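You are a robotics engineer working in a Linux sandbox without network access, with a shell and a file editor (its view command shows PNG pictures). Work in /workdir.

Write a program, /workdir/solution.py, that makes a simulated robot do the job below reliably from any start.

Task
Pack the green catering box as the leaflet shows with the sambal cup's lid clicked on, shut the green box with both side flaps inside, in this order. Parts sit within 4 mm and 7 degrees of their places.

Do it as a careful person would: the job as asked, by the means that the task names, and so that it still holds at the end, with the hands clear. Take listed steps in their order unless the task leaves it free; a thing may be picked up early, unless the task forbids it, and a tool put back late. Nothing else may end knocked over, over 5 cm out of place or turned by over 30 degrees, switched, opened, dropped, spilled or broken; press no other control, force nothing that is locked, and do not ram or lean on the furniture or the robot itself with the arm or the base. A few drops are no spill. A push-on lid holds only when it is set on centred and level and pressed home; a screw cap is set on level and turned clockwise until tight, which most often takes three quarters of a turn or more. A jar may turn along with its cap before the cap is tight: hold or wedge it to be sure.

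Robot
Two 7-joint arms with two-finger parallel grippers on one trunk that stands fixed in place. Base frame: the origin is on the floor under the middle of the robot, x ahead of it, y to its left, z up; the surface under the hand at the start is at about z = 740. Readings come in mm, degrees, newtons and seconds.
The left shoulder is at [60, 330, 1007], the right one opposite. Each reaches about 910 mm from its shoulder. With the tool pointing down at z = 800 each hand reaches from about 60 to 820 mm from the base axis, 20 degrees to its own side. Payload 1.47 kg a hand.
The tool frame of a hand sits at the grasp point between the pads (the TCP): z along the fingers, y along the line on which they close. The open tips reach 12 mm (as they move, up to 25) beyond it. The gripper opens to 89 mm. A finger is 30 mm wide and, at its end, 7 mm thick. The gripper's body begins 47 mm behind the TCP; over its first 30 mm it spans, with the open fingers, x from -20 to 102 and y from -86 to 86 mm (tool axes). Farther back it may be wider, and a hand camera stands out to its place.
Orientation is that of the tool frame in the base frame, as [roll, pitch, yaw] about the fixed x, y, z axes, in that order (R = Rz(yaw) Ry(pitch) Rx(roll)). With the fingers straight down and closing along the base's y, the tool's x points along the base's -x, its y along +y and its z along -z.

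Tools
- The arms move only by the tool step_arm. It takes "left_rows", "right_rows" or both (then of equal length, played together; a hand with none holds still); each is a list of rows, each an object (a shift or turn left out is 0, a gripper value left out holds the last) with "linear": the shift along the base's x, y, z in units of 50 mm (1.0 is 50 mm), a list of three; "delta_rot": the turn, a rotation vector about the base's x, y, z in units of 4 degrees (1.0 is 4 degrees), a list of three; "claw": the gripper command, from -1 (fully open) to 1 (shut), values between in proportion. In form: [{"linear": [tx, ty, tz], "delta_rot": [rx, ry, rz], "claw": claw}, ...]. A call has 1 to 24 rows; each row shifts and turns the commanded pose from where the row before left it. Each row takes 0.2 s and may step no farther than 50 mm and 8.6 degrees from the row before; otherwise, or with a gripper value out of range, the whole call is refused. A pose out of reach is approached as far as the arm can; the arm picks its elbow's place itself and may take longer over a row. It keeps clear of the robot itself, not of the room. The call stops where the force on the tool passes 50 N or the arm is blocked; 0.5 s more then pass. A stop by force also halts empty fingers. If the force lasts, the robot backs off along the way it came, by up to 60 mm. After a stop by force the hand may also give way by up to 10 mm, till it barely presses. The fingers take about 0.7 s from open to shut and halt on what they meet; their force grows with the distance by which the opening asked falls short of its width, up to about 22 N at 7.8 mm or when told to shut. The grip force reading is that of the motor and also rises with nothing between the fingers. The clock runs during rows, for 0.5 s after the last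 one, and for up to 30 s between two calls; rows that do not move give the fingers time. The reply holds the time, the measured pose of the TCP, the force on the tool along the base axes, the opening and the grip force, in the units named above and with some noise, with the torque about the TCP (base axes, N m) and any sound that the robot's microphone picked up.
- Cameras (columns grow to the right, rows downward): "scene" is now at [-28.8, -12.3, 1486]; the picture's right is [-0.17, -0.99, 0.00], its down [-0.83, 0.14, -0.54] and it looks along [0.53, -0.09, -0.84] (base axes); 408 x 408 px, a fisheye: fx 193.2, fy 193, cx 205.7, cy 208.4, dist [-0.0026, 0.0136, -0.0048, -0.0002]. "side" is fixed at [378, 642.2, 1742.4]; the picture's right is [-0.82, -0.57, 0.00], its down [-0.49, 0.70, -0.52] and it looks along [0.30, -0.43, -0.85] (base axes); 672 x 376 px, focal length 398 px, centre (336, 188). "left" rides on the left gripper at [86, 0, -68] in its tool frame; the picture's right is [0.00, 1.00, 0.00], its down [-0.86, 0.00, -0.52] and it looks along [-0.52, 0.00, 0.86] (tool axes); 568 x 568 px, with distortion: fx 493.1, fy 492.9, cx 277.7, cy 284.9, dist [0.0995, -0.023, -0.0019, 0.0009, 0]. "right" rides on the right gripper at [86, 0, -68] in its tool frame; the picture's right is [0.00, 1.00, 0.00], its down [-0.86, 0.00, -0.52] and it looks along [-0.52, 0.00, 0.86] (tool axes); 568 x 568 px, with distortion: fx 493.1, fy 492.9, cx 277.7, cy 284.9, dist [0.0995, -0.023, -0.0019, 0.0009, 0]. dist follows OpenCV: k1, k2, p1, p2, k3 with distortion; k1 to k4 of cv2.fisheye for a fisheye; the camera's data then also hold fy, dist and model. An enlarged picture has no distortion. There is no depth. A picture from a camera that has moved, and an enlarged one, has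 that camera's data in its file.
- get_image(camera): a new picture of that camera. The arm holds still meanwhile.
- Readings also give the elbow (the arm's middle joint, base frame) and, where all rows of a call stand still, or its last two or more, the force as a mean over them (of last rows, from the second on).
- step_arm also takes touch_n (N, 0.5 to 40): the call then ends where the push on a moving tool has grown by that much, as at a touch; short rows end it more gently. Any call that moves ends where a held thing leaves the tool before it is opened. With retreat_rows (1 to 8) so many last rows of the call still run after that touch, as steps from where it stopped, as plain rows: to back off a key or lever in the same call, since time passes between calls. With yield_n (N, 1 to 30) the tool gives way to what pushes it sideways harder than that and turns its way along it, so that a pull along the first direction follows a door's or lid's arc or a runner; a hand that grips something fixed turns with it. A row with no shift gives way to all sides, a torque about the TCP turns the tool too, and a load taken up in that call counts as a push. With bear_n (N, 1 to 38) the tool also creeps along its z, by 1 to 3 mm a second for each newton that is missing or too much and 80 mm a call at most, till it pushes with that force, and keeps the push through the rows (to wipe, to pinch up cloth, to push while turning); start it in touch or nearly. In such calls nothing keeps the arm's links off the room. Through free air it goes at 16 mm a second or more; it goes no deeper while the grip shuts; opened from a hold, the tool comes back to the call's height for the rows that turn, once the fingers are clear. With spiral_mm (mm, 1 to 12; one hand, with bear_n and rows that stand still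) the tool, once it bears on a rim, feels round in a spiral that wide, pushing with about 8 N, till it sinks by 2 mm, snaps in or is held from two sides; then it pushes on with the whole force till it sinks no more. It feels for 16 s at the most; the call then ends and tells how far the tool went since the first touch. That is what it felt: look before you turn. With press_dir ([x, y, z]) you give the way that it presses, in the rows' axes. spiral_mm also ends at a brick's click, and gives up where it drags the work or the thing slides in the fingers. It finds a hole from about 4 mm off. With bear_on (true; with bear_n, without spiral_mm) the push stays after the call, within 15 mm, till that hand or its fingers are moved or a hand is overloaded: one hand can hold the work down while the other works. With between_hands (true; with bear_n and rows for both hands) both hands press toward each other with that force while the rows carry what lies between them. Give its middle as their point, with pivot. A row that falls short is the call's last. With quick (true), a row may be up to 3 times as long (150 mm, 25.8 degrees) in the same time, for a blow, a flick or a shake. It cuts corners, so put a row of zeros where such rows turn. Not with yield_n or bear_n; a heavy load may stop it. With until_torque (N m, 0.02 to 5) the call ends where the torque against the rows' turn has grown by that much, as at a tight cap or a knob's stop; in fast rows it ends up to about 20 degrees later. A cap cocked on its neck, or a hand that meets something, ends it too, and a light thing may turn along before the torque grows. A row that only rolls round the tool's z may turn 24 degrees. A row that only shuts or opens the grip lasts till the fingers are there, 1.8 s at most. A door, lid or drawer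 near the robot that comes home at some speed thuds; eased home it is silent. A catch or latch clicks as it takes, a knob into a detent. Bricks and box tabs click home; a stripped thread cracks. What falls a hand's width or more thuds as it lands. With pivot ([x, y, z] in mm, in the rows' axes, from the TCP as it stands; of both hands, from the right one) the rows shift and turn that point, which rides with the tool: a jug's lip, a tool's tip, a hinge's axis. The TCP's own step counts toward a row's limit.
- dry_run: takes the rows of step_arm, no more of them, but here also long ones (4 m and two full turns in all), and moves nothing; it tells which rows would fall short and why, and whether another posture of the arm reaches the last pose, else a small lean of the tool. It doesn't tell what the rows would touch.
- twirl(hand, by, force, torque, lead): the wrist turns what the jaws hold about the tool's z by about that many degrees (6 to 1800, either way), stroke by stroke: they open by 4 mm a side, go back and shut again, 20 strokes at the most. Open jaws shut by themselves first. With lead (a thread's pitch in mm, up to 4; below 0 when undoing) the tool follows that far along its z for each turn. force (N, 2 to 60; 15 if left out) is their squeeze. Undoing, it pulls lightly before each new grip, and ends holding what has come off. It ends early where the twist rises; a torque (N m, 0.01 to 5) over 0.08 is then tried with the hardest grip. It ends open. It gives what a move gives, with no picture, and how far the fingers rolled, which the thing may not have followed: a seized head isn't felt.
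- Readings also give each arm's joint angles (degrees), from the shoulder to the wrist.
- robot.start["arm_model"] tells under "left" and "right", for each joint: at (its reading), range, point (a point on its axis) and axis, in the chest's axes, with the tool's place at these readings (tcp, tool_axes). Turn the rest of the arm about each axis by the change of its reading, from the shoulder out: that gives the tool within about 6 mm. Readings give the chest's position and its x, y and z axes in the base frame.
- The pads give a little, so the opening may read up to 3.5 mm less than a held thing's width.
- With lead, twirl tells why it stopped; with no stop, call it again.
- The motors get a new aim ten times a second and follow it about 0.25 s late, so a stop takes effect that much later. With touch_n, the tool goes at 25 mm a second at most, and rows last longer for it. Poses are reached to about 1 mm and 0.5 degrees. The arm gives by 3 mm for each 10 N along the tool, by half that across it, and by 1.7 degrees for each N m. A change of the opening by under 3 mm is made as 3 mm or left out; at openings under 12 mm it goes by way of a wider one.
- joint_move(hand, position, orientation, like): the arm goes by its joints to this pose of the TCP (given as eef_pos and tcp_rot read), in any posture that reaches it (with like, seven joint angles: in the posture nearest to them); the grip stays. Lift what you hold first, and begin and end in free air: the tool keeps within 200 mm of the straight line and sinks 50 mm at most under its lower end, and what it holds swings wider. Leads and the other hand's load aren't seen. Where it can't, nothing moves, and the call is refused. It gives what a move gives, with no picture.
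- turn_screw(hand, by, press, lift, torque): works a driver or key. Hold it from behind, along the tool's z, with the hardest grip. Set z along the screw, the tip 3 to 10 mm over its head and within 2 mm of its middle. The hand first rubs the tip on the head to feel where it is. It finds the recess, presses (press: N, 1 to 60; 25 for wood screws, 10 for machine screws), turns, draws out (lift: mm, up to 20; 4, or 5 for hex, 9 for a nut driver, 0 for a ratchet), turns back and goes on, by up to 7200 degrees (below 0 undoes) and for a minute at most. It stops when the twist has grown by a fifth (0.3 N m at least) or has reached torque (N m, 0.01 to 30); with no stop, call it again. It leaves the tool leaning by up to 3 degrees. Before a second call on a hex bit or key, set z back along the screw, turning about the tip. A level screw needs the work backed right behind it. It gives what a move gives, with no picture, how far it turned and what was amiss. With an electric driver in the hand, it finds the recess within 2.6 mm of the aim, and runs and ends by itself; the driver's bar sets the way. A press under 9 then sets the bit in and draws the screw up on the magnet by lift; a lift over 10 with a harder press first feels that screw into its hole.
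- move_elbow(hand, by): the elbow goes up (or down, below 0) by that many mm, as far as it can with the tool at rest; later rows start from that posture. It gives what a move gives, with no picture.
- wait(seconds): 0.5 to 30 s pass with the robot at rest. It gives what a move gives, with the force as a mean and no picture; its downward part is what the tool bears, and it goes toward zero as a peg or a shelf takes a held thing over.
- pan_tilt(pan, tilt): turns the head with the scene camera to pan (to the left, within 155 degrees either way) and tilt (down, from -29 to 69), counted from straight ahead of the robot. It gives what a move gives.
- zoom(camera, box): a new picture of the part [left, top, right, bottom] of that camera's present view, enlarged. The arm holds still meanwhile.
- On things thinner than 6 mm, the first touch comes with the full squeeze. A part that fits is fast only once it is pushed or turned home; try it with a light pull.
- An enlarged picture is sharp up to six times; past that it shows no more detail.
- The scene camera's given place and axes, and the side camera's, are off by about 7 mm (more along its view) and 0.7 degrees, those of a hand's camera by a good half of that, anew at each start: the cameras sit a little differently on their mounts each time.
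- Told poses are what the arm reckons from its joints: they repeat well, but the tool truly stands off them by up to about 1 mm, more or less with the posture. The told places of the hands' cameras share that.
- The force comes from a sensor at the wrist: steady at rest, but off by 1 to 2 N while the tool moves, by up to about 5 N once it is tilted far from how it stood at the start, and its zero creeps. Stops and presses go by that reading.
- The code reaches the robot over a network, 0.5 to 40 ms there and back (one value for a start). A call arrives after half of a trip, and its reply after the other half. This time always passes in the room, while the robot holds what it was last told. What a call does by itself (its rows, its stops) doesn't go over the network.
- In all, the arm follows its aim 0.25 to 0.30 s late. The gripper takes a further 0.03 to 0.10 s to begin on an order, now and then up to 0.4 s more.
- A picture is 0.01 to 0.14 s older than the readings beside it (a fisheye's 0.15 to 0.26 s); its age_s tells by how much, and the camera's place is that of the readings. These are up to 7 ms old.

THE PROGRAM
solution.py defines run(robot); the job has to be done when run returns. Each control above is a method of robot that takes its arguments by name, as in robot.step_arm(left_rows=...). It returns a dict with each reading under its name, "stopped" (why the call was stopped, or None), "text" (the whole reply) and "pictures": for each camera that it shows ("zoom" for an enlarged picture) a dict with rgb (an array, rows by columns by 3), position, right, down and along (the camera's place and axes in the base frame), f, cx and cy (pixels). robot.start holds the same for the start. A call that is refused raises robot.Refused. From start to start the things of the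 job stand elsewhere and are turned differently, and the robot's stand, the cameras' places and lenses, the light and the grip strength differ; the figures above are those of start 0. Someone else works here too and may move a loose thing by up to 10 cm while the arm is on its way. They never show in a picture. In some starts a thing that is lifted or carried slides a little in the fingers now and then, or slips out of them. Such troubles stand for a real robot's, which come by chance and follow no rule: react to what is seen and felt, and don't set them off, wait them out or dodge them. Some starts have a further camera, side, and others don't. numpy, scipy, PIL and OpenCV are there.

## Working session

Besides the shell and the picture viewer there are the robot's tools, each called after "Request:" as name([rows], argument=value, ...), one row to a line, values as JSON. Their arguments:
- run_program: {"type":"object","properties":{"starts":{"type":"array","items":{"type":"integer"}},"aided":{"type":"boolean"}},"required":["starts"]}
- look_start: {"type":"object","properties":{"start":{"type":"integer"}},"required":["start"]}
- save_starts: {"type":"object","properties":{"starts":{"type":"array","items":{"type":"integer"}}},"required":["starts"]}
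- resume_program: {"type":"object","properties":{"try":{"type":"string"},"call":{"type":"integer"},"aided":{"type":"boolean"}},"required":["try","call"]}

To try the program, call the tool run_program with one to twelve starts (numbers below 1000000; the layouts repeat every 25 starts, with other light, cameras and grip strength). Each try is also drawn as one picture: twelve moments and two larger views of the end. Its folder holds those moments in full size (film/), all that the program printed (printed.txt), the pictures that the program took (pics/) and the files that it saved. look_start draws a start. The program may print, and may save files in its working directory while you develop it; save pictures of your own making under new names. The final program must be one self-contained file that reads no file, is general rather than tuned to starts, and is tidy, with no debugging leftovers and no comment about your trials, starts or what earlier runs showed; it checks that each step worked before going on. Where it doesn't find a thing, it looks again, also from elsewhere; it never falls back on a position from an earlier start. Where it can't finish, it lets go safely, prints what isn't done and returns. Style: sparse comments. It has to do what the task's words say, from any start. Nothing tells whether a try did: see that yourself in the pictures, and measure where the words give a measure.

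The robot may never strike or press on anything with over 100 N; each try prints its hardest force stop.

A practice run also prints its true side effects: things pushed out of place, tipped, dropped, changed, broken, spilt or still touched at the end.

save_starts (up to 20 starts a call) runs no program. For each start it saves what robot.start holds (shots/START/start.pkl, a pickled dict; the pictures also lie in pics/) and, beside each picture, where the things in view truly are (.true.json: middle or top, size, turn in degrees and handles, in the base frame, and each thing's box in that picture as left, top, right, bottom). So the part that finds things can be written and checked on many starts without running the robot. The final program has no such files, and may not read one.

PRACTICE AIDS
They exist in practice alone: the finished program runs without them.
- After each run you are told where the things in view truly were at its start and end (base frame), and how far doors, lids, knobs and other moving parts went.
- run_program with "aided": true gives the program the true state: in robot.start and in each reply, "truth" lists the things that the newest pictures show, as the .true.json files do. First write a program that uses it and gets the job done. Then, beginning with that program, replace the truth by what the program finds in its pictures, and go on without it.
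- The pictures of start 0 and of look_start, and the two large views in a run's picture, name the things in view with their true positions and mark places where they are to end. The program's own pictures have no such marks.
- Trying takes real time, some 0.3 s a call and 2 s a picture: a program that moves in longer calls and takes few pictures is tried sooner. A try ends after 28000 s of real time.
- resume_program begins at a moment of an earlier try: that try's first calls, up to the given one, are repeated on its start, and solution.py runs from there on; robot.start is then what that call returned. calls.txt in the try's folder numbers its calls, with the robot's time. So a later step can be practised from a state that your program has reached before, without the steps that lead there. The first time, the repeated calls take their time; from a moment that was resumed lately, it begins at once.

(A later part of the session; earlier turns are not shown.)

```bash
cd /workdir && sed -n 292,362p src/g_job.py; cat src/a_geom.py src/b_arm.py
```

```text
        self.scene.failed.append(at[name] @ hold)
        self.travel(arm, hover(at[name], hold, way.out))
        see([self.eyes.snap(arm)] + (views if name == 'box' or tilt_of(at[name] @ hold) < 140 else []))
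        goal = at[name] @ hold
        self.step(arm, shift(*45 * way.out) @ goal)
        try:
            self.step(arm, goal, step=10, touch_n=5)
            self.settle(arm, goal)
            view = self.eyes.snap(arm)
            if name not in ('box', 'liner') and self.eyes.fit(name, [view], at[name], NEARBY).agreement < 0.25:
                raise self.miss(name)
            if not self.close_on(arm, name, way.grip):
                arm.grip(way.grip.approach)
                raise self.miss(name, 'is not between the fingers')
        except Trouble:
            self.lost.append(name)
            self.step(arm, hover(at[name], hold, way.out), step=20)
            raise
        self.scene.failed.pop()
        origin = at.pop(name) @ way.turn
        arm.load = Load(name, inv(arm.pose) @ origin, self.scene.shape(name), origin, way)

    def box_stands(self, watcher):
        """Whether the resting hand sees the box where it is believed to be."""
        view = self.eyes.snap(watcher)
        fit = self.eyes.fit('box', [view], self.scene.at['box'])
        return fit.agreement > SEEN and apart(fit.pose, self.scene.at['box']) < 8

    def aim(self, arm, spot):
        """The tool's pose for letting go of the load: in its place, or else at a spot on the table."""
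        name = arm.load.name
        return (self.scene.target(name) @ GRIP[name].drop if spot is None else raised(spot, 1)) @ inv(arm.load.pose)

    def sight(self, arm, spot, anew=True):
        """Looks at the load in the fingers, and past it at its place."""
        view, name, pose = self.eyes.snap(arm), arm.load.name, arm.load.pose
        self.check_load(arm, view)
        if name == 'cap' or name in FOODS:
            fit = self.eyes.fit(name, [view], view.tool @ pose, BETWEEN_PADS if name == 'cap' else ALONG_PADS, axes=view.tool)
            if fit.agreement > SEEN:
                arm.load = arm.load._replace(pose=inv(view.tool) @ fit.pose)
        if spot is None and anew and (name == 'liner' or not self.register(view)) and not self.box_stands(arm.other):
            raise self.miss('box')
        return view

    def bring(self, arm, spot):
        """Lifts the load and carries it to just above its goal."""
        name, grasp = arm.load.name, inv(arm.load.pose)
        if arm.pose[2, 3] < hover(arm.load.origin, grasp)[2, 3]:
            self.step(arm, hover(arm.pose @ arm.load.pose, grasp, arm.load.way.out), step=20)
        self.check_load(arm)
        above = hover(self.aim(arm, spot) @ arm.load.pose, grasp)
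        capping = name == 'cap' and spot is None and not self.scene.clicked
        aside = [shift(*(-d * unit(above[:3, 0] * (1, 1, 0)))) @ above for d in (40, 25)]
        self.travel(arm, *(aside if capping and tilt_of(above) < 165 else []), above)
        view = self.sight(arm, spot)
        if capping and not self.update('cup', [view], NEARBY, 0.4):
            raise self.miss('cup')
        low = raised(self.aim(arm, spot), 20)
        self.step(arm, hover(low @ arm.load.pose, inv(arm.load.pose)), low, step=20)
        if name != 'liner' and spot is None:
            self.sight(arm, spot, not capping)
        self.settle(arm, raised(self.aim(arm, spot), 20))

    def put(self, arm, spot=None):
        """Sets the load down in its place, or else at a spot on the table, and lets go."""
        name, grip, goal = arm.load.name, arm.load.way.grip, self.aim(arm, spot)
        if name == 'cap' and spot is None and not self.scene.clicked:
            self.click(arm, goal)
        else:
            stopped = self.follow({arm: arm.path([arm.pose, goal], 10)[1:]}, touch_n=5)
"""Packs the green catering box as its leaflet shows, and shuts it. Units: mm, degrees, newtons."""
import collections
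import contextlib
import copy
import functools
import itertools

import cv2
import numpy as np
from scipy.spatial.transform import Rotation

TABLE = 740.0
NEAREST_WALL = -500.0
OPEN = 88.9


class Trouble(Exception):
    """A step did not go as it should."""


# ---------------------------------------------------------------- geometry

def shift(x=0.0, y=0.0, z=0.0):
    pose = np.eye(4)
    pose[:3, 3] = x, y, z
    return pose


def spin(vector):
    pose = np.eye(4)
    pose[:3, :3] = Rotation.from_rotvec(vector, degrees=True).as_matrix()
    return pose


def rx(angle):
    return spin([angle, 0, 0])


def ry(angle):
    return spin([0, angle, 0])


def rz(angle):
    return spin([0, 0, angle])


def inv(pose):
    return np.linalg.inv(pose)


def apply(pose, points):
    return np.asarray(points, float) @ pose[:3, :3].T + pose[:3, 3]


def norm(v):
    return np.linalg.norm(v, axis=-1)


def unit(v):
    return v / np.maximum(norm(v)[..., None], 1e-9)


def apart(a, b):
    return norm(a[:3, 3] - b[:3, 3])


def wrap(angle):
    return (angle + 180) % 360 - 180


def bearing(v):
    return np.degrees(np.arctan2(v[..., 1], v[..., 0]))


def yaw_of(pose):
    return bearing(pose[:3, 0])


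def tilt_of(pose):
    return np.degrees(np.arccos(np.clip(pose[2, 2], -1, 1)))


def level(pose):
    return shift(*pose[:3, 3]) @ rz(yaw_of(pose))


def turn_between(a, b):
    return Rotation.from_matrix(b[..., :3, :3] @ np.swapaxes(a[..., :3, :3], -1, -2)).as_rotvec(degrees=True)


def downward(heading, lean=0.0):
    """Fingers down and camera toward heading, the wrist leaning back from it."""
    return rz(heading) @ ry(-lean) @ rx(180)


def block(xs, ys, zs, pose=np.eye(4)):
    """An oriented block, as its middle's pose and its half sizes."""
    span = np.array([xs, ys, zs], float)
    return pose @ shift(*span.mean(1)), np.abs(span[:, 1] - span[:, 0]) / 2


def carried(pose, blocks):
    return [(pose @ middle, half) for middle, half in blocks]


def stacked(blocks):
    return np.array([middle for middle, _ in blocks]), np.array([half for _, half in blocks])


def clearance(some, others, beyond=80.0, sweep=np.zeros(3)):
    """The least gap between two sets of blocks while the first moves by sweep; below zero where they overlap."""
    if not some or not others:
        return beyond
    (a, half_a), (b, half_b) = stacked(some), stacked(others)
    offset = a[:, None, :3, 3] + sweep / 2 - b[:, :3, 3]
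    outside = np.maximum(np.abs(np.einsum('nmi,mij->nmj', offset, b[:, :3, :3])) - half_b, 0)
    i, j = np.nonzero(norm(outside) - norm(half_a)[:, None] - norm(sweep) / 2 < beyond)
    if not len(i):
        return beyond
    a, b = a[i, :3, :3].transpose(0, 2, 1), b[j, :3, :3].transpose(0, 2, 1)
    axes = [a, b, np.cross(a[:, :, None], b[:, None]).reshape(-1, 9, 3)]
    axes = np.concatenate(axes + [np.cross(np.hstack([a, b]), sweep)] if sweep.any() else axes, 1)
    spans = np.concatenate([a * half_a[i, :, None], b * half_b[j, :, None], offset[i, j, None]], 1)
    reach = np.abs(unit(axes) @ spans.transpose(0, 2, 1))
    gap = reach[..., 6] - reach[..., :6].sum(-1) - np.abs(unit(axes) @ sweep) / 2
    return min(beyond, np.where(norm(axes) > 1e-3, gap, -1e3).max(1).min())


def hidden(blocks, points, eye):
    """Which points are covered by the blocks, seen from eye."""
    if not blocks:
        return np.zeros(len(points), bool)
    middles, half = stacked(blocks)
    local = (np.vstack([eye, points]) - middles[:, None, :3, 3]) @ middles[:, :3, :3]
    start, half = local[:, :1], half[:, None]
    ray = local[:, 1:] - start + 1e-9
    a, b = (-half - start) / ray, (half - start) / ray
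    enter, leave = np.minimum(a, b).max(-1), np.maximum(a, b).min(-1)
    return ((enter < leave) & (leave > 0) & (enter < 1 - 3 / norm(points - eye))).any(0)


# ---------------------------------------------------------------- the gripper, in its tool frame

MOUNT = shift(86, 0, -68) @ ry(-31.2) @ rz(90)


def tip(width):
    """How far the finger tips reach beyond the TCP."""
    return np.sqrt(55 ** 2 - (width / 2 - 9) ** 2) - 29.9


def finger_blocks(width):
    y, z = width / 2, tip(width)
    knuckle = np.interp(width, [0, 27, OPEN], [50, 64, 86])
    parts = []
    for s in (1, -1):
        parts += [block((-15, 15), (s * y, s * (y + 7)), (z - 40, z)),
                  block((-9, 9), (s * (y + 6), s * (y + 14)), (z - 42, z - 10)),
                  block((-11, 11), (s * (y + 2), s * (y + 17.5)), (z - 54, z - 40)),
                  block((-11, 11), (s * (y + 2), s * (y + 17.5 + knuckle) / 2), (-45, z - 52)),
                  block((-11, 11), (0, s * knuckle), (-85, np.interp(width, [0, OPEN], [-36, -45])))]
    return parts


BODY = [block((-28, 28), (-52, 52), (-85, -47)), block((-38, 38), (-52, 52), (-155, -85)),
        block((-58, -30), (-16, 16), (-120, -82)), block((30, 111), (-22, 22), (-102, -62)),
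        block((-48, 48), (-48, 48), (-290, -155))]


def hand_blocks(width):
    return finger_blocks(width) + BODY


# ---------------------------------------------------------------- the arms

Load = collections.namedtuple('Load', 'name pose shape origin way')


class Arm:
    def __init__(self, rig, name):
        self.rig, self.name = rig, name
        self.side = 1 if name == 'left' else -1
        model, chest = rig.state['arm_model'][name], np.array(rig.state['chest position'])
        self.zero, self.limits = np.array(model['at']), np.array(model['range'])
        self.pivots, self.axes = np.array(model['point']) + chest, unit(np.array(model['axis']))
        self.tool = shift(*(model['tcp'] + chest))
        self.tool[:3, :3] = np.array(model['tool_axes']).T
        self.mount = self.told_mount = inv(self.pose) @ camera_pose(rig.state['pictures'][name])
        self.grey = np.full(3, 128, np.float32)
        self.rest = viewpoint([430, 0, 790], 590, 90 * self.side, -44)
        self.other = self.load = None

    def read(self, key):
        return np.array(self.rig.state[f'{self.name}_{key}'], float)

    @property
    def pose(self):
        pose = shift(*self.read('eef_pos'))
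        pose[:3, :3] = Rotation.from_euler('xyz', self.read('tcp_rot'), degrees=True).as_matrix()
        return pose

    @property
    def width(self):
        return float(self.read('grip_width'))

    @property
    def force(self):
        return self.read('contact_force')

    @property
    def burden(self):
        return carried(self.load.pose, self.load.shape) if self.load else []

    def azimuth(self, point):
        return bearing(np.asarray(point)[..., :2] - self.pivots[0, :2])

    def twist(self, pose):
        """The camera's heading, counted from the way the arm points."""
        return wrap(bearing(pose[..., :3, 1]) + 90 - self.azimuth(pose[..., :3, 3]))

    def forward(self, joints):
        """The tool's poses, and a point on each joint's axis and its direction."""
        turn, offset = np.eye(3)[None], np.zeros((len(joints), 3))
        points, axes = [], []
        for angle, pivot, axis in zip((joints - self.zero).T, self.pivots, self.axes):
            points.append(turn @ pivot + offset)
            axes.append(np.broadcast_to(turn @ axis, offset.shape))
            turn = turn @ Rotation.from_rotvec(np.outer(angle, axis), degrees=True).as_matrix()
            offset = points[-1] - turn @ pivot
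        poses = np.tile(np.eye(4), (len(joints), 1, 1))
        poses[:, :3, :3], poses[:, :3, 3] = turn, offset
        return poses @ self.tool, np.stack(points, 1), np.stack(axes, 1)

    def off_wall(self, poses, points):
        """How far the arm and the hand stay from the wall on the right."""
        hand = poses[:, 1] @ np.array([(111, 0, -80, 1), (0, 70, -60, 1), (0, -70, -60, 1)]).T - 10
        return np.hstack([points[:, 2:, 1] - (90, 90, 75, 75, 60), hand]).min(1) - self.rig.wall

    def converge(self, joints, poses, rounds, swivel=False):
        """Moves joint angles by the least that reaches the poses; the third joint only if it may swivel."""
        for _ in range(rounds):
            reached, points, axes = self.forward(joints)
            error = np.hstack([(poses - reached)[:, :3, 3], 250 * np.radians(turn_between(reached, poses))])
            jac = np.concatenate([np.cross(axes, reached[:, None, :3, 3] - points), 250 * axes], -1)
            jac[:, 2] *= swivel
            step = np.linalg.solve(jac.transpose(0, 2, 1) @ jac + 100 * np.eye(6), error[..., None])
            step = np.degrees(jac @ step)[..., 0]
            joints = joints + step * np.minimum(1, 25 / (np.abs(step).max(1, keepdims=True) + 1e-9))
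            joints[:, 3] = np.maximum(joints[:, 3], 30)
        return joints, points, norm(error)

    def solve(self, poses, spare=0.0):
        """Joint angles with the elbow up, and whether each pose is within easy reach."""
        poses = np.asarray(poses).reshape(-1, 4, 4)
        joints = np.tile([0.0, 10, 0, 100, 0, 70, 0], (len(poses), 1))
        joints[:, 0], joints[:, 6] = -self.side * self.azimuth(poses[:, :3, 3]), self.side * self.twist(poses)
        joints, points, error = self.converge(joints, poses, 18)
        room = np.c_[joints - self.limits[:, 0] - 6, self.limits[:, 1] - joints - 6, 159 - joints[:, 3],
                     joints[:, 3] - 32, joints[:, 5] - 9, self.off_wall(poses, points) / 2 + 2]
        return joints, (error < 1) & (room.min(1) > spare)

    def steady_rows(self, poses):
        """How many of the poses the arm can follow before its elbow has drifted aside."""
        joints = self.read('joint angles')[None]
        for row, pose in enumerate(poses):
            joints = self.converge(joints, pose[None], 3, swivel=True)[0]
            if abs(joints[0, 2]) > 22:
                return max(row, 1)
        return len(poses)

    def glide(self, a, b, share):
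        """Poses between a and b that keep the wrist off its stop."""
        heading = [self.twist(p) + self.azimuth(p[:3, 3]) for p in (a, b)]
        first = rz(-heading[0]) @ a
        tilt = turn_between(first, rz(-heading[1]) @ b)
        poses = np.array([rz(heading[0] + s * (heading[1] - heading[0])) @ spin(s * tilt) @ first for s in share])
        poses[:, :3, 3] = a[:3, 3] + np.outer(share, b[:3, 3] - a[:3, 3])
        return poses

    def path(self, stops, step=40.0, turn=8.0):
        """One pose a row, from the first stop through the others, resting for a row at each corner."""
        poses = [stops[0]]
        for a, b in zip(stops, stops[1:]):
            probe = self.glide(a, b, np.linspace(0, 1, 5))
            angle = norm(turn_between(probe[:-1], probe[1:])).max() * 4
            rows = max(1, int(np.ceil(max(norm(b[:3, 3] - a[:3, 3]) / step, angle / turn))))
            poses += [*self.glide(a, b, np.arange(1, rows + 1) / rows), b]
        return np.array(poses[:-1])

    def grip(self, width):
        self.rig.call('step_arm', **{f'{self.name}_rows': [{'claw': float(np.clip(1 - 2 * width / OPEN, -1, 1))}]})

    def swing(self, pose, joints):
        """Goes to a pose in free air by the joints."""
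        angles = Rotation.from_matrix(pose[:3, :3]).as_euler('xyz', degrees=True)
        return self.rig.call('joint_move', hand=self.name, position=pose[:3, 3].tolist(), orientation=angles.tolist(),
                             like=joints.tolist())['stopped']


class Rig:
    def __init__(self, robot):
        self.robot, self.state, self.heard, self.wall = robot, dict(robot.start), '', NEAREST_WALL
        self.arms = self.left, self.right = Arm(self, 'left'), Arm(self, 'right')
        self.left.other, self.right.other = self.right, self.left

    def call(self, tool, **arguments):
        try:
            reply = getattr(self.robot, tool)(**arguments)
        except self.robot.Refused as refusal:
            raise Trouble(f'{tool} was refused: {refusal}')
        self.state.update(reply)
        self.heard += str(reply.get('heard', ''))
        return reply

    def play(self, paths, **options):
        """Runs the arms' paths together; returns why they stopped early, if they did."""
        steps = np.array([np.c_[np.diff(poses[:, :3, 3], axis=0) / 50, turn_between(poses[:-1], poses[1:]) / 4]
                          for poses in paths.values()])
        parts = (np.maximum(norm(steps[..., :3]), norm(steps[..., 3:]) / 2.1).max(0) + 1).astype(int)
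        steps = np.repeat(steps / parts[:, None], parts, 1)
        for first in range(0, parts.sum(), 24):
            rows = {f'{arm.name}_rows': [{'linear': row[:3].tolist(), 'delta_rot': row[3:].tolist()} for row in some]
                    for arm, some in zip(paths, steps[:, first:first + 24])}
            stopped = self.call('step_arm', **rows, **options)['stopped']
            if stopped:
                return stopped
        return None


def viewpoint(target, distance, heading, slant=0.0):
    """The tool pose whose camera faces target: from straight above, or slanted toward heading."""
    return shift(*target) @ rz(heading) @ ry(-slant) @ rz(-90) @ rx(180) @ shift(z=-distance) @ inv(MOUNT)
```

```bash
cd /workdir && cat src/c_things.py src/f_plan.py
```

```text
# ---------------------------------------------------------------- the things, each with its origin in the middle of its base

RIM = (105.5, 69.1, 56.7)
FOOT = (95, 62.8)
LID = (101.9, 139.5)
LID_AT_REST = 105.0
HALF_SHUT = 48.0
FOLDED = 98.0
SPRUNG = 52.0
FLAP = [(0, 22.5), (18, 20), (26, 12), (47.5, 15), (47.5, 73), (0, 136)]
DIVIDERS = [((-23.7, -58), (-23.7, 58)), ((-23.7, 8.2), (86, 8.2)), ((-86, -23.6), (-23.7, -23.6)),
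            ((26.3, -58), (26.3, 8.2)), ((59, -58), (59, 8.2))]
EDGES = [(-86.7, -58.8), (86.7, -58.8), (86.7, 58.8), (-86.7, 58.8)]
WALLS = [(a, b, 19.3) for a, b in DIVIDERS] + [(a, b, 25.5) for a, b in zip(EDGES, EDGES[1:] + EDGES[:1])]
SIZE = {'box': (211, 138, 57), 'liner': (176, 120, 26), 'rice': (54, 75, 40), 'drumstick': (98, 42, 32), 'cup': (40, 40, 30),
        'cap': (45, 45, 10), 'tofu': (27, 56, 29), 'tempeh': (21, 57, 32), 'cucumber': (55, 26, 25)}
PLACE = {'liner': ('box', (0, 0, 1)), 'rice': ('liner', (-55.8, 17.7, 3)), 'drumstick': ('liner', (30.9, 33.5, 3)),
         'cup': ('liner', (0.4, -24.5, 3)), 'cap': ('cup', (0, 0, 23)), 'tofu': ('liner', (42.4, -25, 3)),
         'tempeh': ('liner', (72.8, -25, 3)), 'cucumber': ('liner', (-55.6, -40.8, 3))}
ORDER = ('liner', 'drumstick', 'rice', 'cup', 'cap', 'tofu', 'tempeh', 'cucumber')
THINGS = ('box',) + ORDER
ROUND = ('cup', 'cap')
FOODS = ('rice', 'drumstick', 'tofu', 'tempeh', 'cucumber')
# How a thing may come to lie after a fall, and from what tilt it drops back onto its base.
LYING = {'rice': [ry(90)], 'drumstick': [rx(75), rx(-75)], 'cup': [ry(85), ry(180)], 'cap': [ry(180)], 'tofu': [ry(90)], 'tempeh': [ry(90)]}
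STEADY = {'rice': 25, 'drumstick': 40, 'cup': 12, 'cap': 66, 'tofu': 18, 'tempeh': 10, 'cucumber': 30}


def middle(name, pose):
    return apply(pose, (0, 0, SIZE[name][2] / 2))


def lid_frame(angle):
    """In the box's frame; the lid runs along -y from its hinge, and is shut at 0."""
    return shift(0, *RIM[1:]) @ rx(-angle)


def flap_frame(side, angle, fold):
    return lid_frame(angle) @ shift(side * LID[0]) @ ry(side * fold)


def box_blocks(angle, *folds):
    parts = [block((-FOOT[0], FOOT[0]), (-FOOT[1], FOOT[1]), (0, 1)),
             block((-LID[0], LID[0]), (-LID[1] - 3, 0), (-0.5, 4), lid_frame(angle))]
    for side, fold in zip((-1, 1), folds):
        flap = flap_frame(side, angle, fold)
        parts += [block((-1, 0), (-66, 66), (0, 58), rz(90 - 90 * side) @ shift(FOOT[0]) @ ry(10.9)),
                  block((-1, 0), (-101, 101), (0, 57.4), rz(90 * side) @ shift(FOOT[1]) @ ry(7)),
                  block((0, side * 47.5), (-78, -13), (-0.5, 3), flap),
                  block((0, side * 24), (-115, -78), (-0.5, 3), flap)]
    return parts


def solid(name):
    x, y, z = np.array(SIZE[name]) / (2, 2, 1)
    if name == 'liner':
        return [block((-x, x), (-y, y), (0, 3))] + [
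            block((min(a[0], b[0]) - 1, max(a[0], b[0]) + 1), (min(a[1], b[1]) - 1, max(a[1], b[1]) + 1), (0, top))
            for a, b, top in WALLS]
    if name in ROUND:
        return [block((-0.96 * x, 0.96 * x), (-0.4 * x, 0.4 * x), (0, z), rz(a)) for a in (0, 45, 90, 135)]
    if name == 'drumstick':
        return [block((-x + 3, 2), (-y + 2, y - 2), (0, z - 3)), block((2, x), (-11, 11), (3, z - 6))]
    return [block((-x + 1, x - 1), (-y + 1, y - 1), (0, z - 2))]


def alike(name):
    """The turns about the vertical that leave a thing looking the same."""
    step = 30 if name in ROUND else 360 if name in ('box', 'liner', 'drumstick') else 180
    return np.array([rz(angle) for angle in range(0, 360, step)])


class Scene:
    """Where the things are believed to be, and the angles of the box's lid and flaps."""

    def __init__(self):
        self.at, self.trodden, self.dishes, self.failed, self.fallen = {}, [], [], [], set()
        self.hinges, self.clicked = np.array([LID_AT_REST, 0, 0]), False

    def after(self, name, pose):
        """The scene as it would be with a thing at another pose."""
        then = copy.deepcopy(self)
        then.move(name, pose)
        return then

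    def shape(self, name):
        return box_blocks(*self.hinges) if name == 'box' else solid(name)

    def blocks(self, *without):
        return [b for name, pose in self.at.items() if name not in without for b in carried(pose, self.shape(name))]

    def obstacles(self, *without):
        """The things, the table, the trunk, and what lies behind the things, where the leaflet and the bottle stand."""
        room = [block((0, 1200), (-900, 900), (TABLE - 50, TABLE)), block((-200, 150), (-200, 200), (0, 1600))]
        for y in range(-600, 601, 200):
            back = max([780] + [spot[0] + 50 for spot in self.trodden if abs(spot[1] - y) < 220])
            room.append(block((0, 200), (-100, 100), (0, 310), shift(back, y, TABLE) @ ry(30)))
        return self.blocks(*without) + room

    def inside(self, name):
        if name == 'box' or not {'box', name} <= self.at.keys():
            return False
        return (np.abs(middle(name, inv(self.at['box']) @ self.at[name])[:2]) < RIM[:2]).all()

    def stands(self, name):
        return tilt_of(self.at[name]) < 1 and self.at[name][2, 3] < TABLE + (30 if name == 'cap' else 6)

    def contents(self):
        return [name for name in ORDER if self.inside(name)]

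    def move(self, name, pose):
        if name == 'box':
            self.at.update({rider: pose @ inv(self.at[name]) @ self.at[rider] for rider in self.contents()})
        if name == 'cap' and self.clicked:
            self.at['cup'] = pose @ inv(shift(*PLACE['cap'][1]))
        self.at[name] = pose
        self.trodden.append(pose[:2, 3])

    def target(self, name):
        parent, spot = PLACE[name]
        base = self.target('cup') if name == 'cap' and self.clicked else self.at[parent]
        return shift(*base[:3, 3]) @ rz(yaw_of(self.at['box' if parent == 'box' else 'liner'])) @ shift(*spot)

    def error(self, name):
        """How far a thing is from its place, in mm and in degrees."""
        pose, target = self.at[name], self.target(name)
        turn = tilt_of(pose) if name in ROUND else norm(turn_between(pose @ alike(name), target)).min()
        return np.array([norm(middle(name, pose) - middle(name, target)), turn])

    def remedy(self, name):
        """The shift and the turn that bring a thing to its place, counted half from the liner and half from the box."""
        pose, ideal = self.at[name], self.after('liner', self.target('liner'))
        turns = turn_between(pose @ alike(name), self.target(name))[:, 2]
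        return ((self.target(name) + ideal.target(name)) / 2 - pose)[:2, 3], min(turns, key=abs) * (name in FOODS)

    def floors(self, name, point):
        """The heights of what may lie under a thing at that point."""
        probe = [block((0, 1), (0, 1), (0, 1), shift(*point[:2], TABLE))]
        if name != 'liner' and self.after(name, shift(*point)).inside(name):
            return [TABLE + (4 if self.inside('liner') else 1)]
        return [TABLE] + [TABLE + 4] * int(clearance(probe, self.dishes) < 5 or name in FOODS and not self.dishes)

    @property
    def capped(self):
        return self.clicked or self.inside('cap') and self.error('cap')[0] < 5

    def packed(self, name):
        return self.inside(name) and (self.error(name) < (10, 12)).all() and (name != 'cap' or self.clicked)


# ---------------------------------------------------------------- how each thing is held

def pinch(point, heading, lean, width, depth=0.0, roll=0.0):
    """The tool's pose when the pads' lowest corner reaches depth past point."""
    corner = np.interp(abs(lean), [0, 20], [15.5, 5])
    ahead = np.sign(lean) * (15.5 * np.cos(np.radians(lean)) - corner)
    above = 15.5 * abs(np.sin(np.radians(lean))) - depth
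    return shift(*point) @ rz(heading) @ rx(roll) @ shift(ahead, 0, above) @ downward(0, lean) @ shift(z=-tip(width))


Grip = collections.namedtuple('Grip', 'width approach squeeze release drop')
GRIP = {'box': Grip(0.4, 24, 0, 14, shift(0, 0, 0.5)),
        'liner': Grip(2, 18, 0, 12, shift(0, 0, 0.5)),
        'rice': Grip(52, 72, 50, 57, shift(0, 1, 8)),
        'drumstick': Grip(39, 60, 36.5, 43, shift(1, -2, 14) @ rz(-2)),
        'cup': Grip(39.6, 60, 36, 45, shift(-0.8, 0, 0.5)),
        'cap': Grip(44.6, 62, 37, 49, shift(0, 0, 0.5)),
        'tofu': Grip(23, 44, 21.5, 28, shift(0, 0, 10)),
        'tempeh': Grip(20, 40, 17.5, 23.5, shift(0, 0, 10)),
        'cucumber': Grip(24.8, 44, 22.5, 28, shift(0, 1.5, 14))}
LEANS = (0, 12, 20, 26, 32, 38, -12, -20)
HOVER = 72.0


@functools.cache
def grasps(name):
    """Ways to hold a thing, as the tool's poses in the thing's frame, and how much each is disliked."""
    if name == 'box':
        ways = [((s * 101.5, -10, 35), h, 0, 11 * s * np.sign(h)) for s in (1, -1) for h in (-90, 90)]
        ways += [((x, -66.5, 35), h, 0, 7 if h == 0 else -7) for x in (0, -45, 45) for h in (0, 180)]
    elif name == 'liner':
        ways = [((0, 8.2, 7), h, 0, 0) for h in (0, 180)]
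        ways += [((x, y, 7), h, 0, 0) for x, y in ((-23.7, 31), (26.3, -22), (59, -22)) for h in (90, -90)]
    elif name == 'drumstick':
        ways = [((-20, 0, 14.3), h, 5, 19 if h == 0 else -19) for h in (0, 180)]
    else:
        height = {'rice': 17, 'cup': 15, 'cap': 1.5, 'tofu': 14.5, 'tempeh': 19, 'cucumber': 11.5}[name]
        headings = range(0, 360, 30) if name in ROUND else (0, 180) if name == 'cucumber' else (90, -90)
        ways = [((0, 0, height), h, 0, 0) for h in headings]
    poses = [pinch(point, h, lean, GRIP[name].width, depth, roll) for point, h, depth, roll in ways for lean in LEANS]
    return np.array(poses), np.array([abs(lean) + 12 * (lean < 0) + 0.1 * norm(w[0][:2]) for w in ways for lean in LEANS])


def fork(side, angle, fold, width=3.5, back=0.0, aside=0.0):
    """The tool's pose, in the box's frame, when the fingers straddle a flap from above."""
    return (flap_frame(side, angle, fold) @ shift(30 * side, -74 - back, -aside) @ rx(-90) @ rz(90 + 90 * side)
            @ shift(z=-tip(width)))


# ---------------------------------------------------------------- planning

SPARE = 4.0
UP = np.array([0, 0, 1.0])


def raised(pose, height):
    return shift(z=height) @ pose


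def hover(pose, grasp, out=UP):
    """Where the tool carries a thing just before setting it down at pose."""
    return shift(*out * max(TABLE + HOVER - pose[2, 3], 25) / out[2]) @ pose @ grasp


def route(arm, start, goal, body, obstacles, box=None, margin=10.0, spare=0.0):
    """Stops on a low, free way for the blocks that ride on the tool: straight, or round an end of the box."""
    def gap(pose):
        return clearance(carried(pose, body), obstacles, margin)

    def free(pose):
        return gap(pose) >= min(margin, first + 0.1 * apart(pose, start), last + 0.1 * apart(pose, goal))

    def passable(a, b):
        poses = arm.path([a, b], 20, 8)[:0:-1]
        return all(free(poses[k]) for k in np.argsort(np.arange(len(poses)) % 5, kind='stable')) and arm.solve(poses, spare)[1].all()

    first, last, detours, known = gap(start) - 2, max(gap(goal), 0) - 2, [], {}
    if box is not None:
        sideways = [*apply(inv(box), [start[:3, 3], goal[:3, 3]])[:, 1], -30, 190]
        detours = [apply(box, [(x, y, 0) for y in ys])[:, :2] for x in (-320, -250, -190, 190, 250, 320)
                   for count in (1, 2) for ys in itertools.permutations(sideways, count)]
    ways = [(0, None, np.zeros((0, 2)), ())]
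    low, high = sorted((start[2, 3], goal[2, 3]))
    for height in {high, *(TABLE + h for h in (135, 180, 240, 300) if TABLE + h > low)}:
        climb = 8 * (high - low + abs(height - high))
        ways.append((climb + apart(start, goal), height, np.zeros((0, 2)), ()))
        for points, shares in itertools.product(detours, ((0.4, 0.8), (0, 1), (0, 0), (1, 1))):
            length = norm(np.diff([start[:2, 3], *points, goal[:2, 3]], axis=0)).sum()
            ways.append((climb + length + 40 * len(points), height, points, shares[:len(points)]))
    for _, height, points, shares in sorted(ways, key=lambda way: way[0]):
        stops = [goal]
        if height:
            up, over = (raised(pose, height - pose[2, 3]) for pose in (start, goal))
            between = arm.glide(up, over, (0, *shares, 1))
            between[1:-1, :2, 3] = points
            stops = [q for p, q in zip([start, *between], [*between, goal]) if np.abs(p - q).max() > 0.01] or stops
        legs = {np.round(leg, 2).tobytes(): leg for leg in zip([start] + stops, stops)}
        for key in reversed(legs) if all(known.get(key, True) for key in legs) else ():
            known[key] = known.get(key) or passable(*legs[key])
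            if not known[key]:
                break
        if all(map(known.get, legs)):
            return stops
    return None


def can_swing(arm, goal, obstacles, margin=25.0):
    """Whether the empty hand stays in free air if the joints turn straight to their angles at goal."""
    poses, points, _ = arm.forward(np.linspace(arm.read('joint angles'), arm.solve(goal)[0][0], 25))
    room, way = arm.off_wall(poses, points), poses[:, :3, 3]
    direct = norm(way - np.linspace(way[0], way[-1], len(way))).max() < 170 and way[:, 2].min() > way[[0, -1], 2].min() - 35
    return direct and room.min() >= min(room[0], 0) - 1 and all(
        clearance(carried(pose, hand_blocks(arm.width)), obstacles, margin) >= margin for pose in poses[::-1])


def room_for_hand(pose, width, obstacles, out=UP):
    """The least gap that the hand leaves on its way down to pose."""
    return clearance(carried(pose, hand_blocks(width)), obstacles, 10, out * HOVER / out[2])


def shunned(scene, poses):
    """A cost for the tool's poses that have been tried in vain."""
    return sum(40 * ((norm((poses - pose)[..., :3, 3]) < 12) & (norm((poses - pose)[..., :3, 1:3]).sum(-1) < 0.3))
               for pose in scene.failed)


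def strain(arm, poses):
    """How awkward it is for an arm to come down to each pose; infinite where it cannot."""
    flat = poses.reshape(-1, 4, 4)
    joints, free = arm.solve(np.vstack([flat, raised(flat, HOVER)]), SPARE)
    cost = np.maximum(np.abs(joints[:, 6]) - 60, 0) / 6 + np.maximum(55 - joints[:, 3], 0)
    cost += np.maximum(30 - joints[:, 5], 0) + np.maximum(-arm.side * np.tile(flat[:, 1, 3], 2), 0) / 10
    return np.where(free, cost, np.inf).reshape(2, *poses.shape[:-2]).max(0)


Transfer = collections.namedtuple('Transfer', 'cost arm turn grasp grip out')


def transfers(arms, scene, name, goal, leeway=0.0, enough=4):
    """Ways to take a thing to goal in one go, the best first.

    The tool takes it at scene.at[name] @ turn @ grasp and leaves it at goal @ drop @ grasp."""
    grip, (poses, dislike) = GRIP[name], grasps(name)
    picks, places = scene.at[name] @ alike(name)[:, None] @ poses, goal @ grip.drop @ poses
    here = there = scene.obstacles(name)
    opening = grip.release + 3 if scene.inside(name) else grip.approach
    if name == 'box':
        here, there = here + carried(scene.at[name], lid_blocks(scene)), there + carried(goal, lid_blocks(scene))
    if name not in FOODS:
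        here = here + scene.dishes
    options = []
    for arm in arms:
        other = carried(arm.other.rest, hand_blocks(OPEN))
        cost = dislike + strain(arm, places)
        for k in np.nonzero(np.isfinite(cost))[0]:
            gap = room_for_hand(places[k], grip.release, there + other)
            cost[k] += np.inf if gap < -2 - leeway else 5 * max(3 - gap, 0)
        useful = np.nonzero(np.isfinite(cost))[0]
        if len(useful):
            total = cost[useful] + strain(arm, picks[:, useful]) + shunned(scene, picks[:, useful])
            options += [(total[t, k], arm, t, useful[k], other) for t, k in zip(*np.nonzero(np.isfinite(total)))]
    found = []
    for cost, arm, t, k, other in sorted(options, key=lambda option: option[0]):
        if sum(way.cost <= cost for way in found) >= enough:
            break
        gap = room_for_hand(picks[t, k], opening, here + other)
        if gap > -leeway:
            found.append(Transfer(cost + 4 * max(8 - gap, 0), arm, alike(name)[t], poses[k], grip._replace(approach=opening), UP))
    return sorted(found, key=lambda way: way.cost)


def can_pick(arms, scene, name):
    """Whether a thing can be gripped in one of the usual ways."""
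    picks, obstacles = (scene.at[name] @ alike(name)[:, None] @ grasps(name)[0]).reshape(-1, 4, 4), scene.obstacles(name)
    opening = GRIP[name].release + 3 if scene.inside(name) else GRIP[name].approach
    reached = np.isfinite([strain(arm, picks) for arm in arms]).any(0)
    return any(room_for_hand(pick, opening, obstacles + scene.dishes * (name not in FOODS)) > 0 for pick in picks[reached])


def carrying_route(scene, name, way, goal):
    body = hand_blocks(way.grip.width) + carried(inv(way.grasp), scene.shape(name))
    obstacles = scene.obstacles(name) + carried(way.arm.other.rest, hand_blocks(OPEN))
    start = hover(scene.at[name], way.turn @ way.grasp, way.out)
    return route(way.arm, start, hover(goal, way.grasp), body, obstacles, scene.at['box'], spare=SPARE / 2)


def best_transfer(arms, scene, name, goal, leeway=0.0):
    """The best transfer for which there is a free way, if any; one that keeps low is preferred."""
    found = []
    for way in transfers(arms, scene, name, goal, leeway)[:6]:
        if found and way.cost > min(found)[0]:
            break
        stops = carrying_route(scene, name, way, goal)
        if stops:
            found.append((way.cost + max(stop[2, 3] for stop in stops) - hover(goal, way.grasp)[2, 3], len(found), way))
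    return min(found)[2] if found else None


def odd_grasps(name, pose):
    """Ways to grip a thing across any of its sides, however it lies: (dislike, the tool's pose, grip)."""
    points, usual = np.vstack(FORMS[name]), grasps(name)[0][0, :3, 1]
    centre = apply(pose, (-20, 0, 14.3)) if name == 'drumstick' else middle(name, pose)
    height = centre[2] - apply(pose, points)[:, 2].min()
    sides = [(rz if name in ROUND else rx)(angle)[:3, 1] for angle in range(0, 180, 15)]
    if name not in (*ROUND, 'drumstick'):
        sides = np.eye(3)
    for side, sign in itertools.product(sides, (1, -1)):
        across, wider = sign * pose[:3, :3] @ side, np.ptp(points @ side) - np.ptp(points @ usual)
        grip = Grip(*np.minimum(np.array(GRIP[name][:4]) + wider, OPEN), np.eye(4))
        roll = np.degrees(np.arcsin(np.clip(across[2], -1, 1)))
        if grip.width < 78 and abs(roll) < 40:
            for lean, depth in itertools.product((-38, -30, -20, 0, 20, 32, 44, 53, 62), {min(height - 2, d) for d in (2, 7, 14)}):
                tool = pinch(centre, bearing(across) - 90, lean, grip.width, depth, roll)
                yield abs(lean) / 3 + abs(roll) + 2 * (min(height - 2, 10) - min(depth, 10)), tool, grip


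@functools.cache
def attitudes():
    ways = np.array(list(itertools.product(range(-58, 65, 2), range(-35, 36, 5))))
    return np.array([rx(roll) @ downward(0, lean) for lean, roll in ways]), np.abs(ways) @ (0.3, 1)


def footing(name, grasp, grip, rest):
    """The cost of letting a thing go so that it comes to lie as rest says, and its pose then, above the origin."""
    (turns, dislike), unit_block = attitudes(), corners((-1, 1), (-1, 1), (-1, 1))
    hand = np.vstack([apply(pose, unit_block * half) for width in (grip.width, grip.release) for pose, half in hand_blocks(width)])
    ups, thing = turns[:, 2, :3], apply(inv(grasp), np.vstack(FORMS[name]))
    tilt = np.degrees(np.arccos(np.clip(ups @ (grasp if name in ROUND else rest @ grasp)[2, :3], -1, 1)))
    tilt = np.abs(tilt - tilt_of(rest) * (name in ROUND)) / (STEADY[name] if tilt_of(rest) < 1 else 8)
    fall = np.maximum((thing @ ups.T).min(0) - (hand @ ups.T).min(0) + 3, 0)
    cost = np.where((tilt < 1) & (fall < (30 if name == 'cap' else 9)), 60 * tilt ** 2 + 1.5 * fall + dislike, np.inf)
    pose = turns[cost.argmin()] @ inv(grasp)
    return cost.min(), laid(name, shift(*-middle(name, pose)) @ pose, TABLE + fall[cost.argmin()])


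def odd_transfers(arms, scene, name, rest):
    """Ways to take up a thing that lies awkwardly, the best first, each with the pose for letting it go."""
    pose, found = scene.at[name], []
    ways = [(dislike, tool, grip, *footing(name, inv(pose) @ tool, grip, rest)) for dislike, tool, grip in odd_grasps(name, pose)]
    ways = [(dislike + cost, tool, grip, release) for dislike, tool, grip, cost, release in ways if np.isfinite(cost)]
    for arm in arms if ways else ():
        tools = np.array([way[1] for way in ways])
        obstacles = scene.obstacles(name) + carried(arm.other.rest, hand_blocks(OPEN))
        for (cost, tool, grip, release), more in zip(ways, strain(arm, tools) + shunned(scene, tools)):
            for out, opening in itertools.product((UP, -tool[:3, 2]), (grip.approach, grip.release + 4)) if np.isfinite(more) else ():
                gap = room_for_hand(tool, opening, obstacles, out)
                if gap > 0.5 and arm.solve(hover(pose, inv(pose) @ tool, out), SPARE)[1][0]:
                    more += 3 * (8 - min(gap, 8)) + grip.approach - opening + 30 * (room_for_hand(tool, opening, scene.dishes, out) < 0)
                    found.append((Transfer(cost + more, arm, np.eye(4), inv(pose) @ tool, grip._replace(approach=opening), out), release))
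                    break
    return sorted(found, key=lambda pair: pair[0].cost)


def landings(scene, name, way, release):
    """Free places at which the tool can let go of a thing, the best first."""
    obstacles = scene.obstacles(name) + scene.dishes + carried(way.arm.other.rest, hand_blocks(OPEN))
    places = [spot[:2, 3] for spot in side_spots(scene, name) if abs(yaw_of(spot)) < 1]
    poses = np.array([shift(*place) @ rz(yaw) @ release for place in places for yaw in range(0, 360, 30)])
    costs = strain(way.arm, poses @ way.grasp) + np.arange(len(poses)) // 12 * 2
    for k in np.argsort(costs)[:60]:
        if np.isfinite(costs[k]) and room_for_hand(poses[k] @ way.grasp, way.grip.approach, obstacles) > 1:
            yield poses[k]


def rescue_plan(arms, scene, name, detour=True):
    """A transfer and a spot by which a thing gets upright onto the free table, or else lies better for that."""
    sides = [rest for lying in LYING.get(name, []) if tilt_of(lying) < 100 for rest in (lying, inv(lying))]
    for rest in [np.eye(4)] + sides * detour:
        for way, release in odd_transfers(arms, scene, name, rest)[:6]:
            for spot in itertools.islice(landings(scene, name, way, release), 6):
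                if carrying_route(scene, name, way, spot) and (
                        tilt_of(rest) < 1 or rescue_plan(arms, scene.after(name, laid(name, spot, TABLE)), name, False)):
                    return way, spot
    return None


def finger_rest(arms, scene, name):
    """The best arm, and its pose, for laying the shut fingers on top of a thing in the box."""
    base = shift(*scene.at[name][:2, 3], scene.target(name)[2, 3]) @ rz(yaw_of(scene.at['liner']))
    top = (-17, 0, 30) if name == 'drumstick' else (0, 0, SIZE[name][2] - 0.5)
    ways = [(heading, roll) for heading in (0, 180) for roll in (0, 10 if heading == 0 else -10)]
    poses = np.array([base @ pinch(top, heading, 0, 0, roll=roll) for heading, roll in ways])
    others = scene.obstacles(name)
    cost = [2 * abs(roll) + 10 * max(3 - room_for_hand(pose, 0, others), 0) for pose, (_, roll) in zip(poses, ways)]
    costs = np.array([cost + strain(arm, poses) for arm in arms])
    best, k = np.unravel_index(costs.argmin(), costs.shape)
    return (arms[best], poses[k]) if costs.min() < 100 else None


def lid_blocks(scene):
    return [scene.shape('box')[k] for k in (1, 4, 5, 8, 9)]


def can_shut(arms, box, lid):
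    stages = [(lid, 0, 3.5, 70), (lid, 0), (lid, FOLDED, 3.5, 20), (85, FOLDED), (85, FOLDED, 14, 85)]
    return all(arm.solve([box @ fork(-arm.side, *stage) for stage in stages], SPARE)[1].all()
               and arm.solve(box @ fork(-arm.side, HALF_SHUT, FOLDED, 14, 80))[0][0, 3] < 167 for arm in arms)


def box_room(pose, lid):
    back = apply(lid_frame(lid), (0, -LID[1], 0))[1] + 5
    return [block((-108, 108), (-72, 72), (0, 57), pose), block((-150, 150), (72, back), (0, 195), pose)]


def box_spots(arms, scene):
    """Poses for the box in which both arms can shut it, the best first, each with the things that are in its way."""
    loose = {name: carried(scene.at[name], solid(name)) for name in ('liner', 'cup', 'cap') if not scene.inside(name)}
    others, spots = scene.blocks('box', *loose, *scene.contents()) + scene.dishes, []
    grid = itertools.product(range(370, 540, 32), range(-140, 141, 35), range(-120, -59, 15))
    for pose in [scene.at['box']] + [shift(x, y, TABLE) @ rz(yaw) for x, y, yaw in grid]:
        x, y, turn = pose[0, 3], pose[1, 3], abs(wrap(yaw_of(pose) + 90))
        room = box_room(pose, scene.hinges[0])
        gaps = {name: clearance(room, blocks, 55) for name, blocks in loose.items()}
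        in_way = [name for name in gaps if gaps[name] < 15]
        gap = min([clearance(room, others, 55)] + [gaps[name] for name in gaps if name not in in_way])
        if gap > 8 and turn < 35:
            cost = turn + 0.3 * abs(y) + 0.2 * abs(x - 450) + max(400 - x, 0) - gap + 80 * len(in_way)
            spots.append((cost - 25 * (pose is scene.at['box']), pose, in_way))
    return (spot[1:] for spot in sorted(spots, key=lambda spot: spot[0]) if can_shut(arms, spot[1], scene.hinges[0]))


def side_spots(scene, name, reserved=()):
    """Free places on the table to set a thing down and take it anew, the nearest first."""
    others, spots = scene.blocks(name) + scene.dishes + list(reserved), []
    for x, y, yaw in itertools.product(range(360, 730, 60), range(-420, 421, 60), range(0, 360, 45)):
        pose = shift(x, y, TABLE) @ rz(yaw)
        gap = clearance(carried(pose, solid(name)[:1]), others, 60)
        if gap > 25:
            spots.append((norm(pose[:2, 3] - scene.at[name][:2, 3]) - 4 * gap + abs(wrap(yaw - yaw_of(scene.at[name]))), pose))
    return [pose for _, pose in sorted(spots, key=lambda spot: spot[0])]


def hard_things(arms, scene, box):
    """How many things could not go straight into the box, if it stood at that pose."""
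    future, count = scene.after('box', box), 0
    for name in ORDER:
        goal = future.target(name)
        count += not transfers(arms, future, name, goal, enough=1)
        future.at[name] = goal
    return count
```

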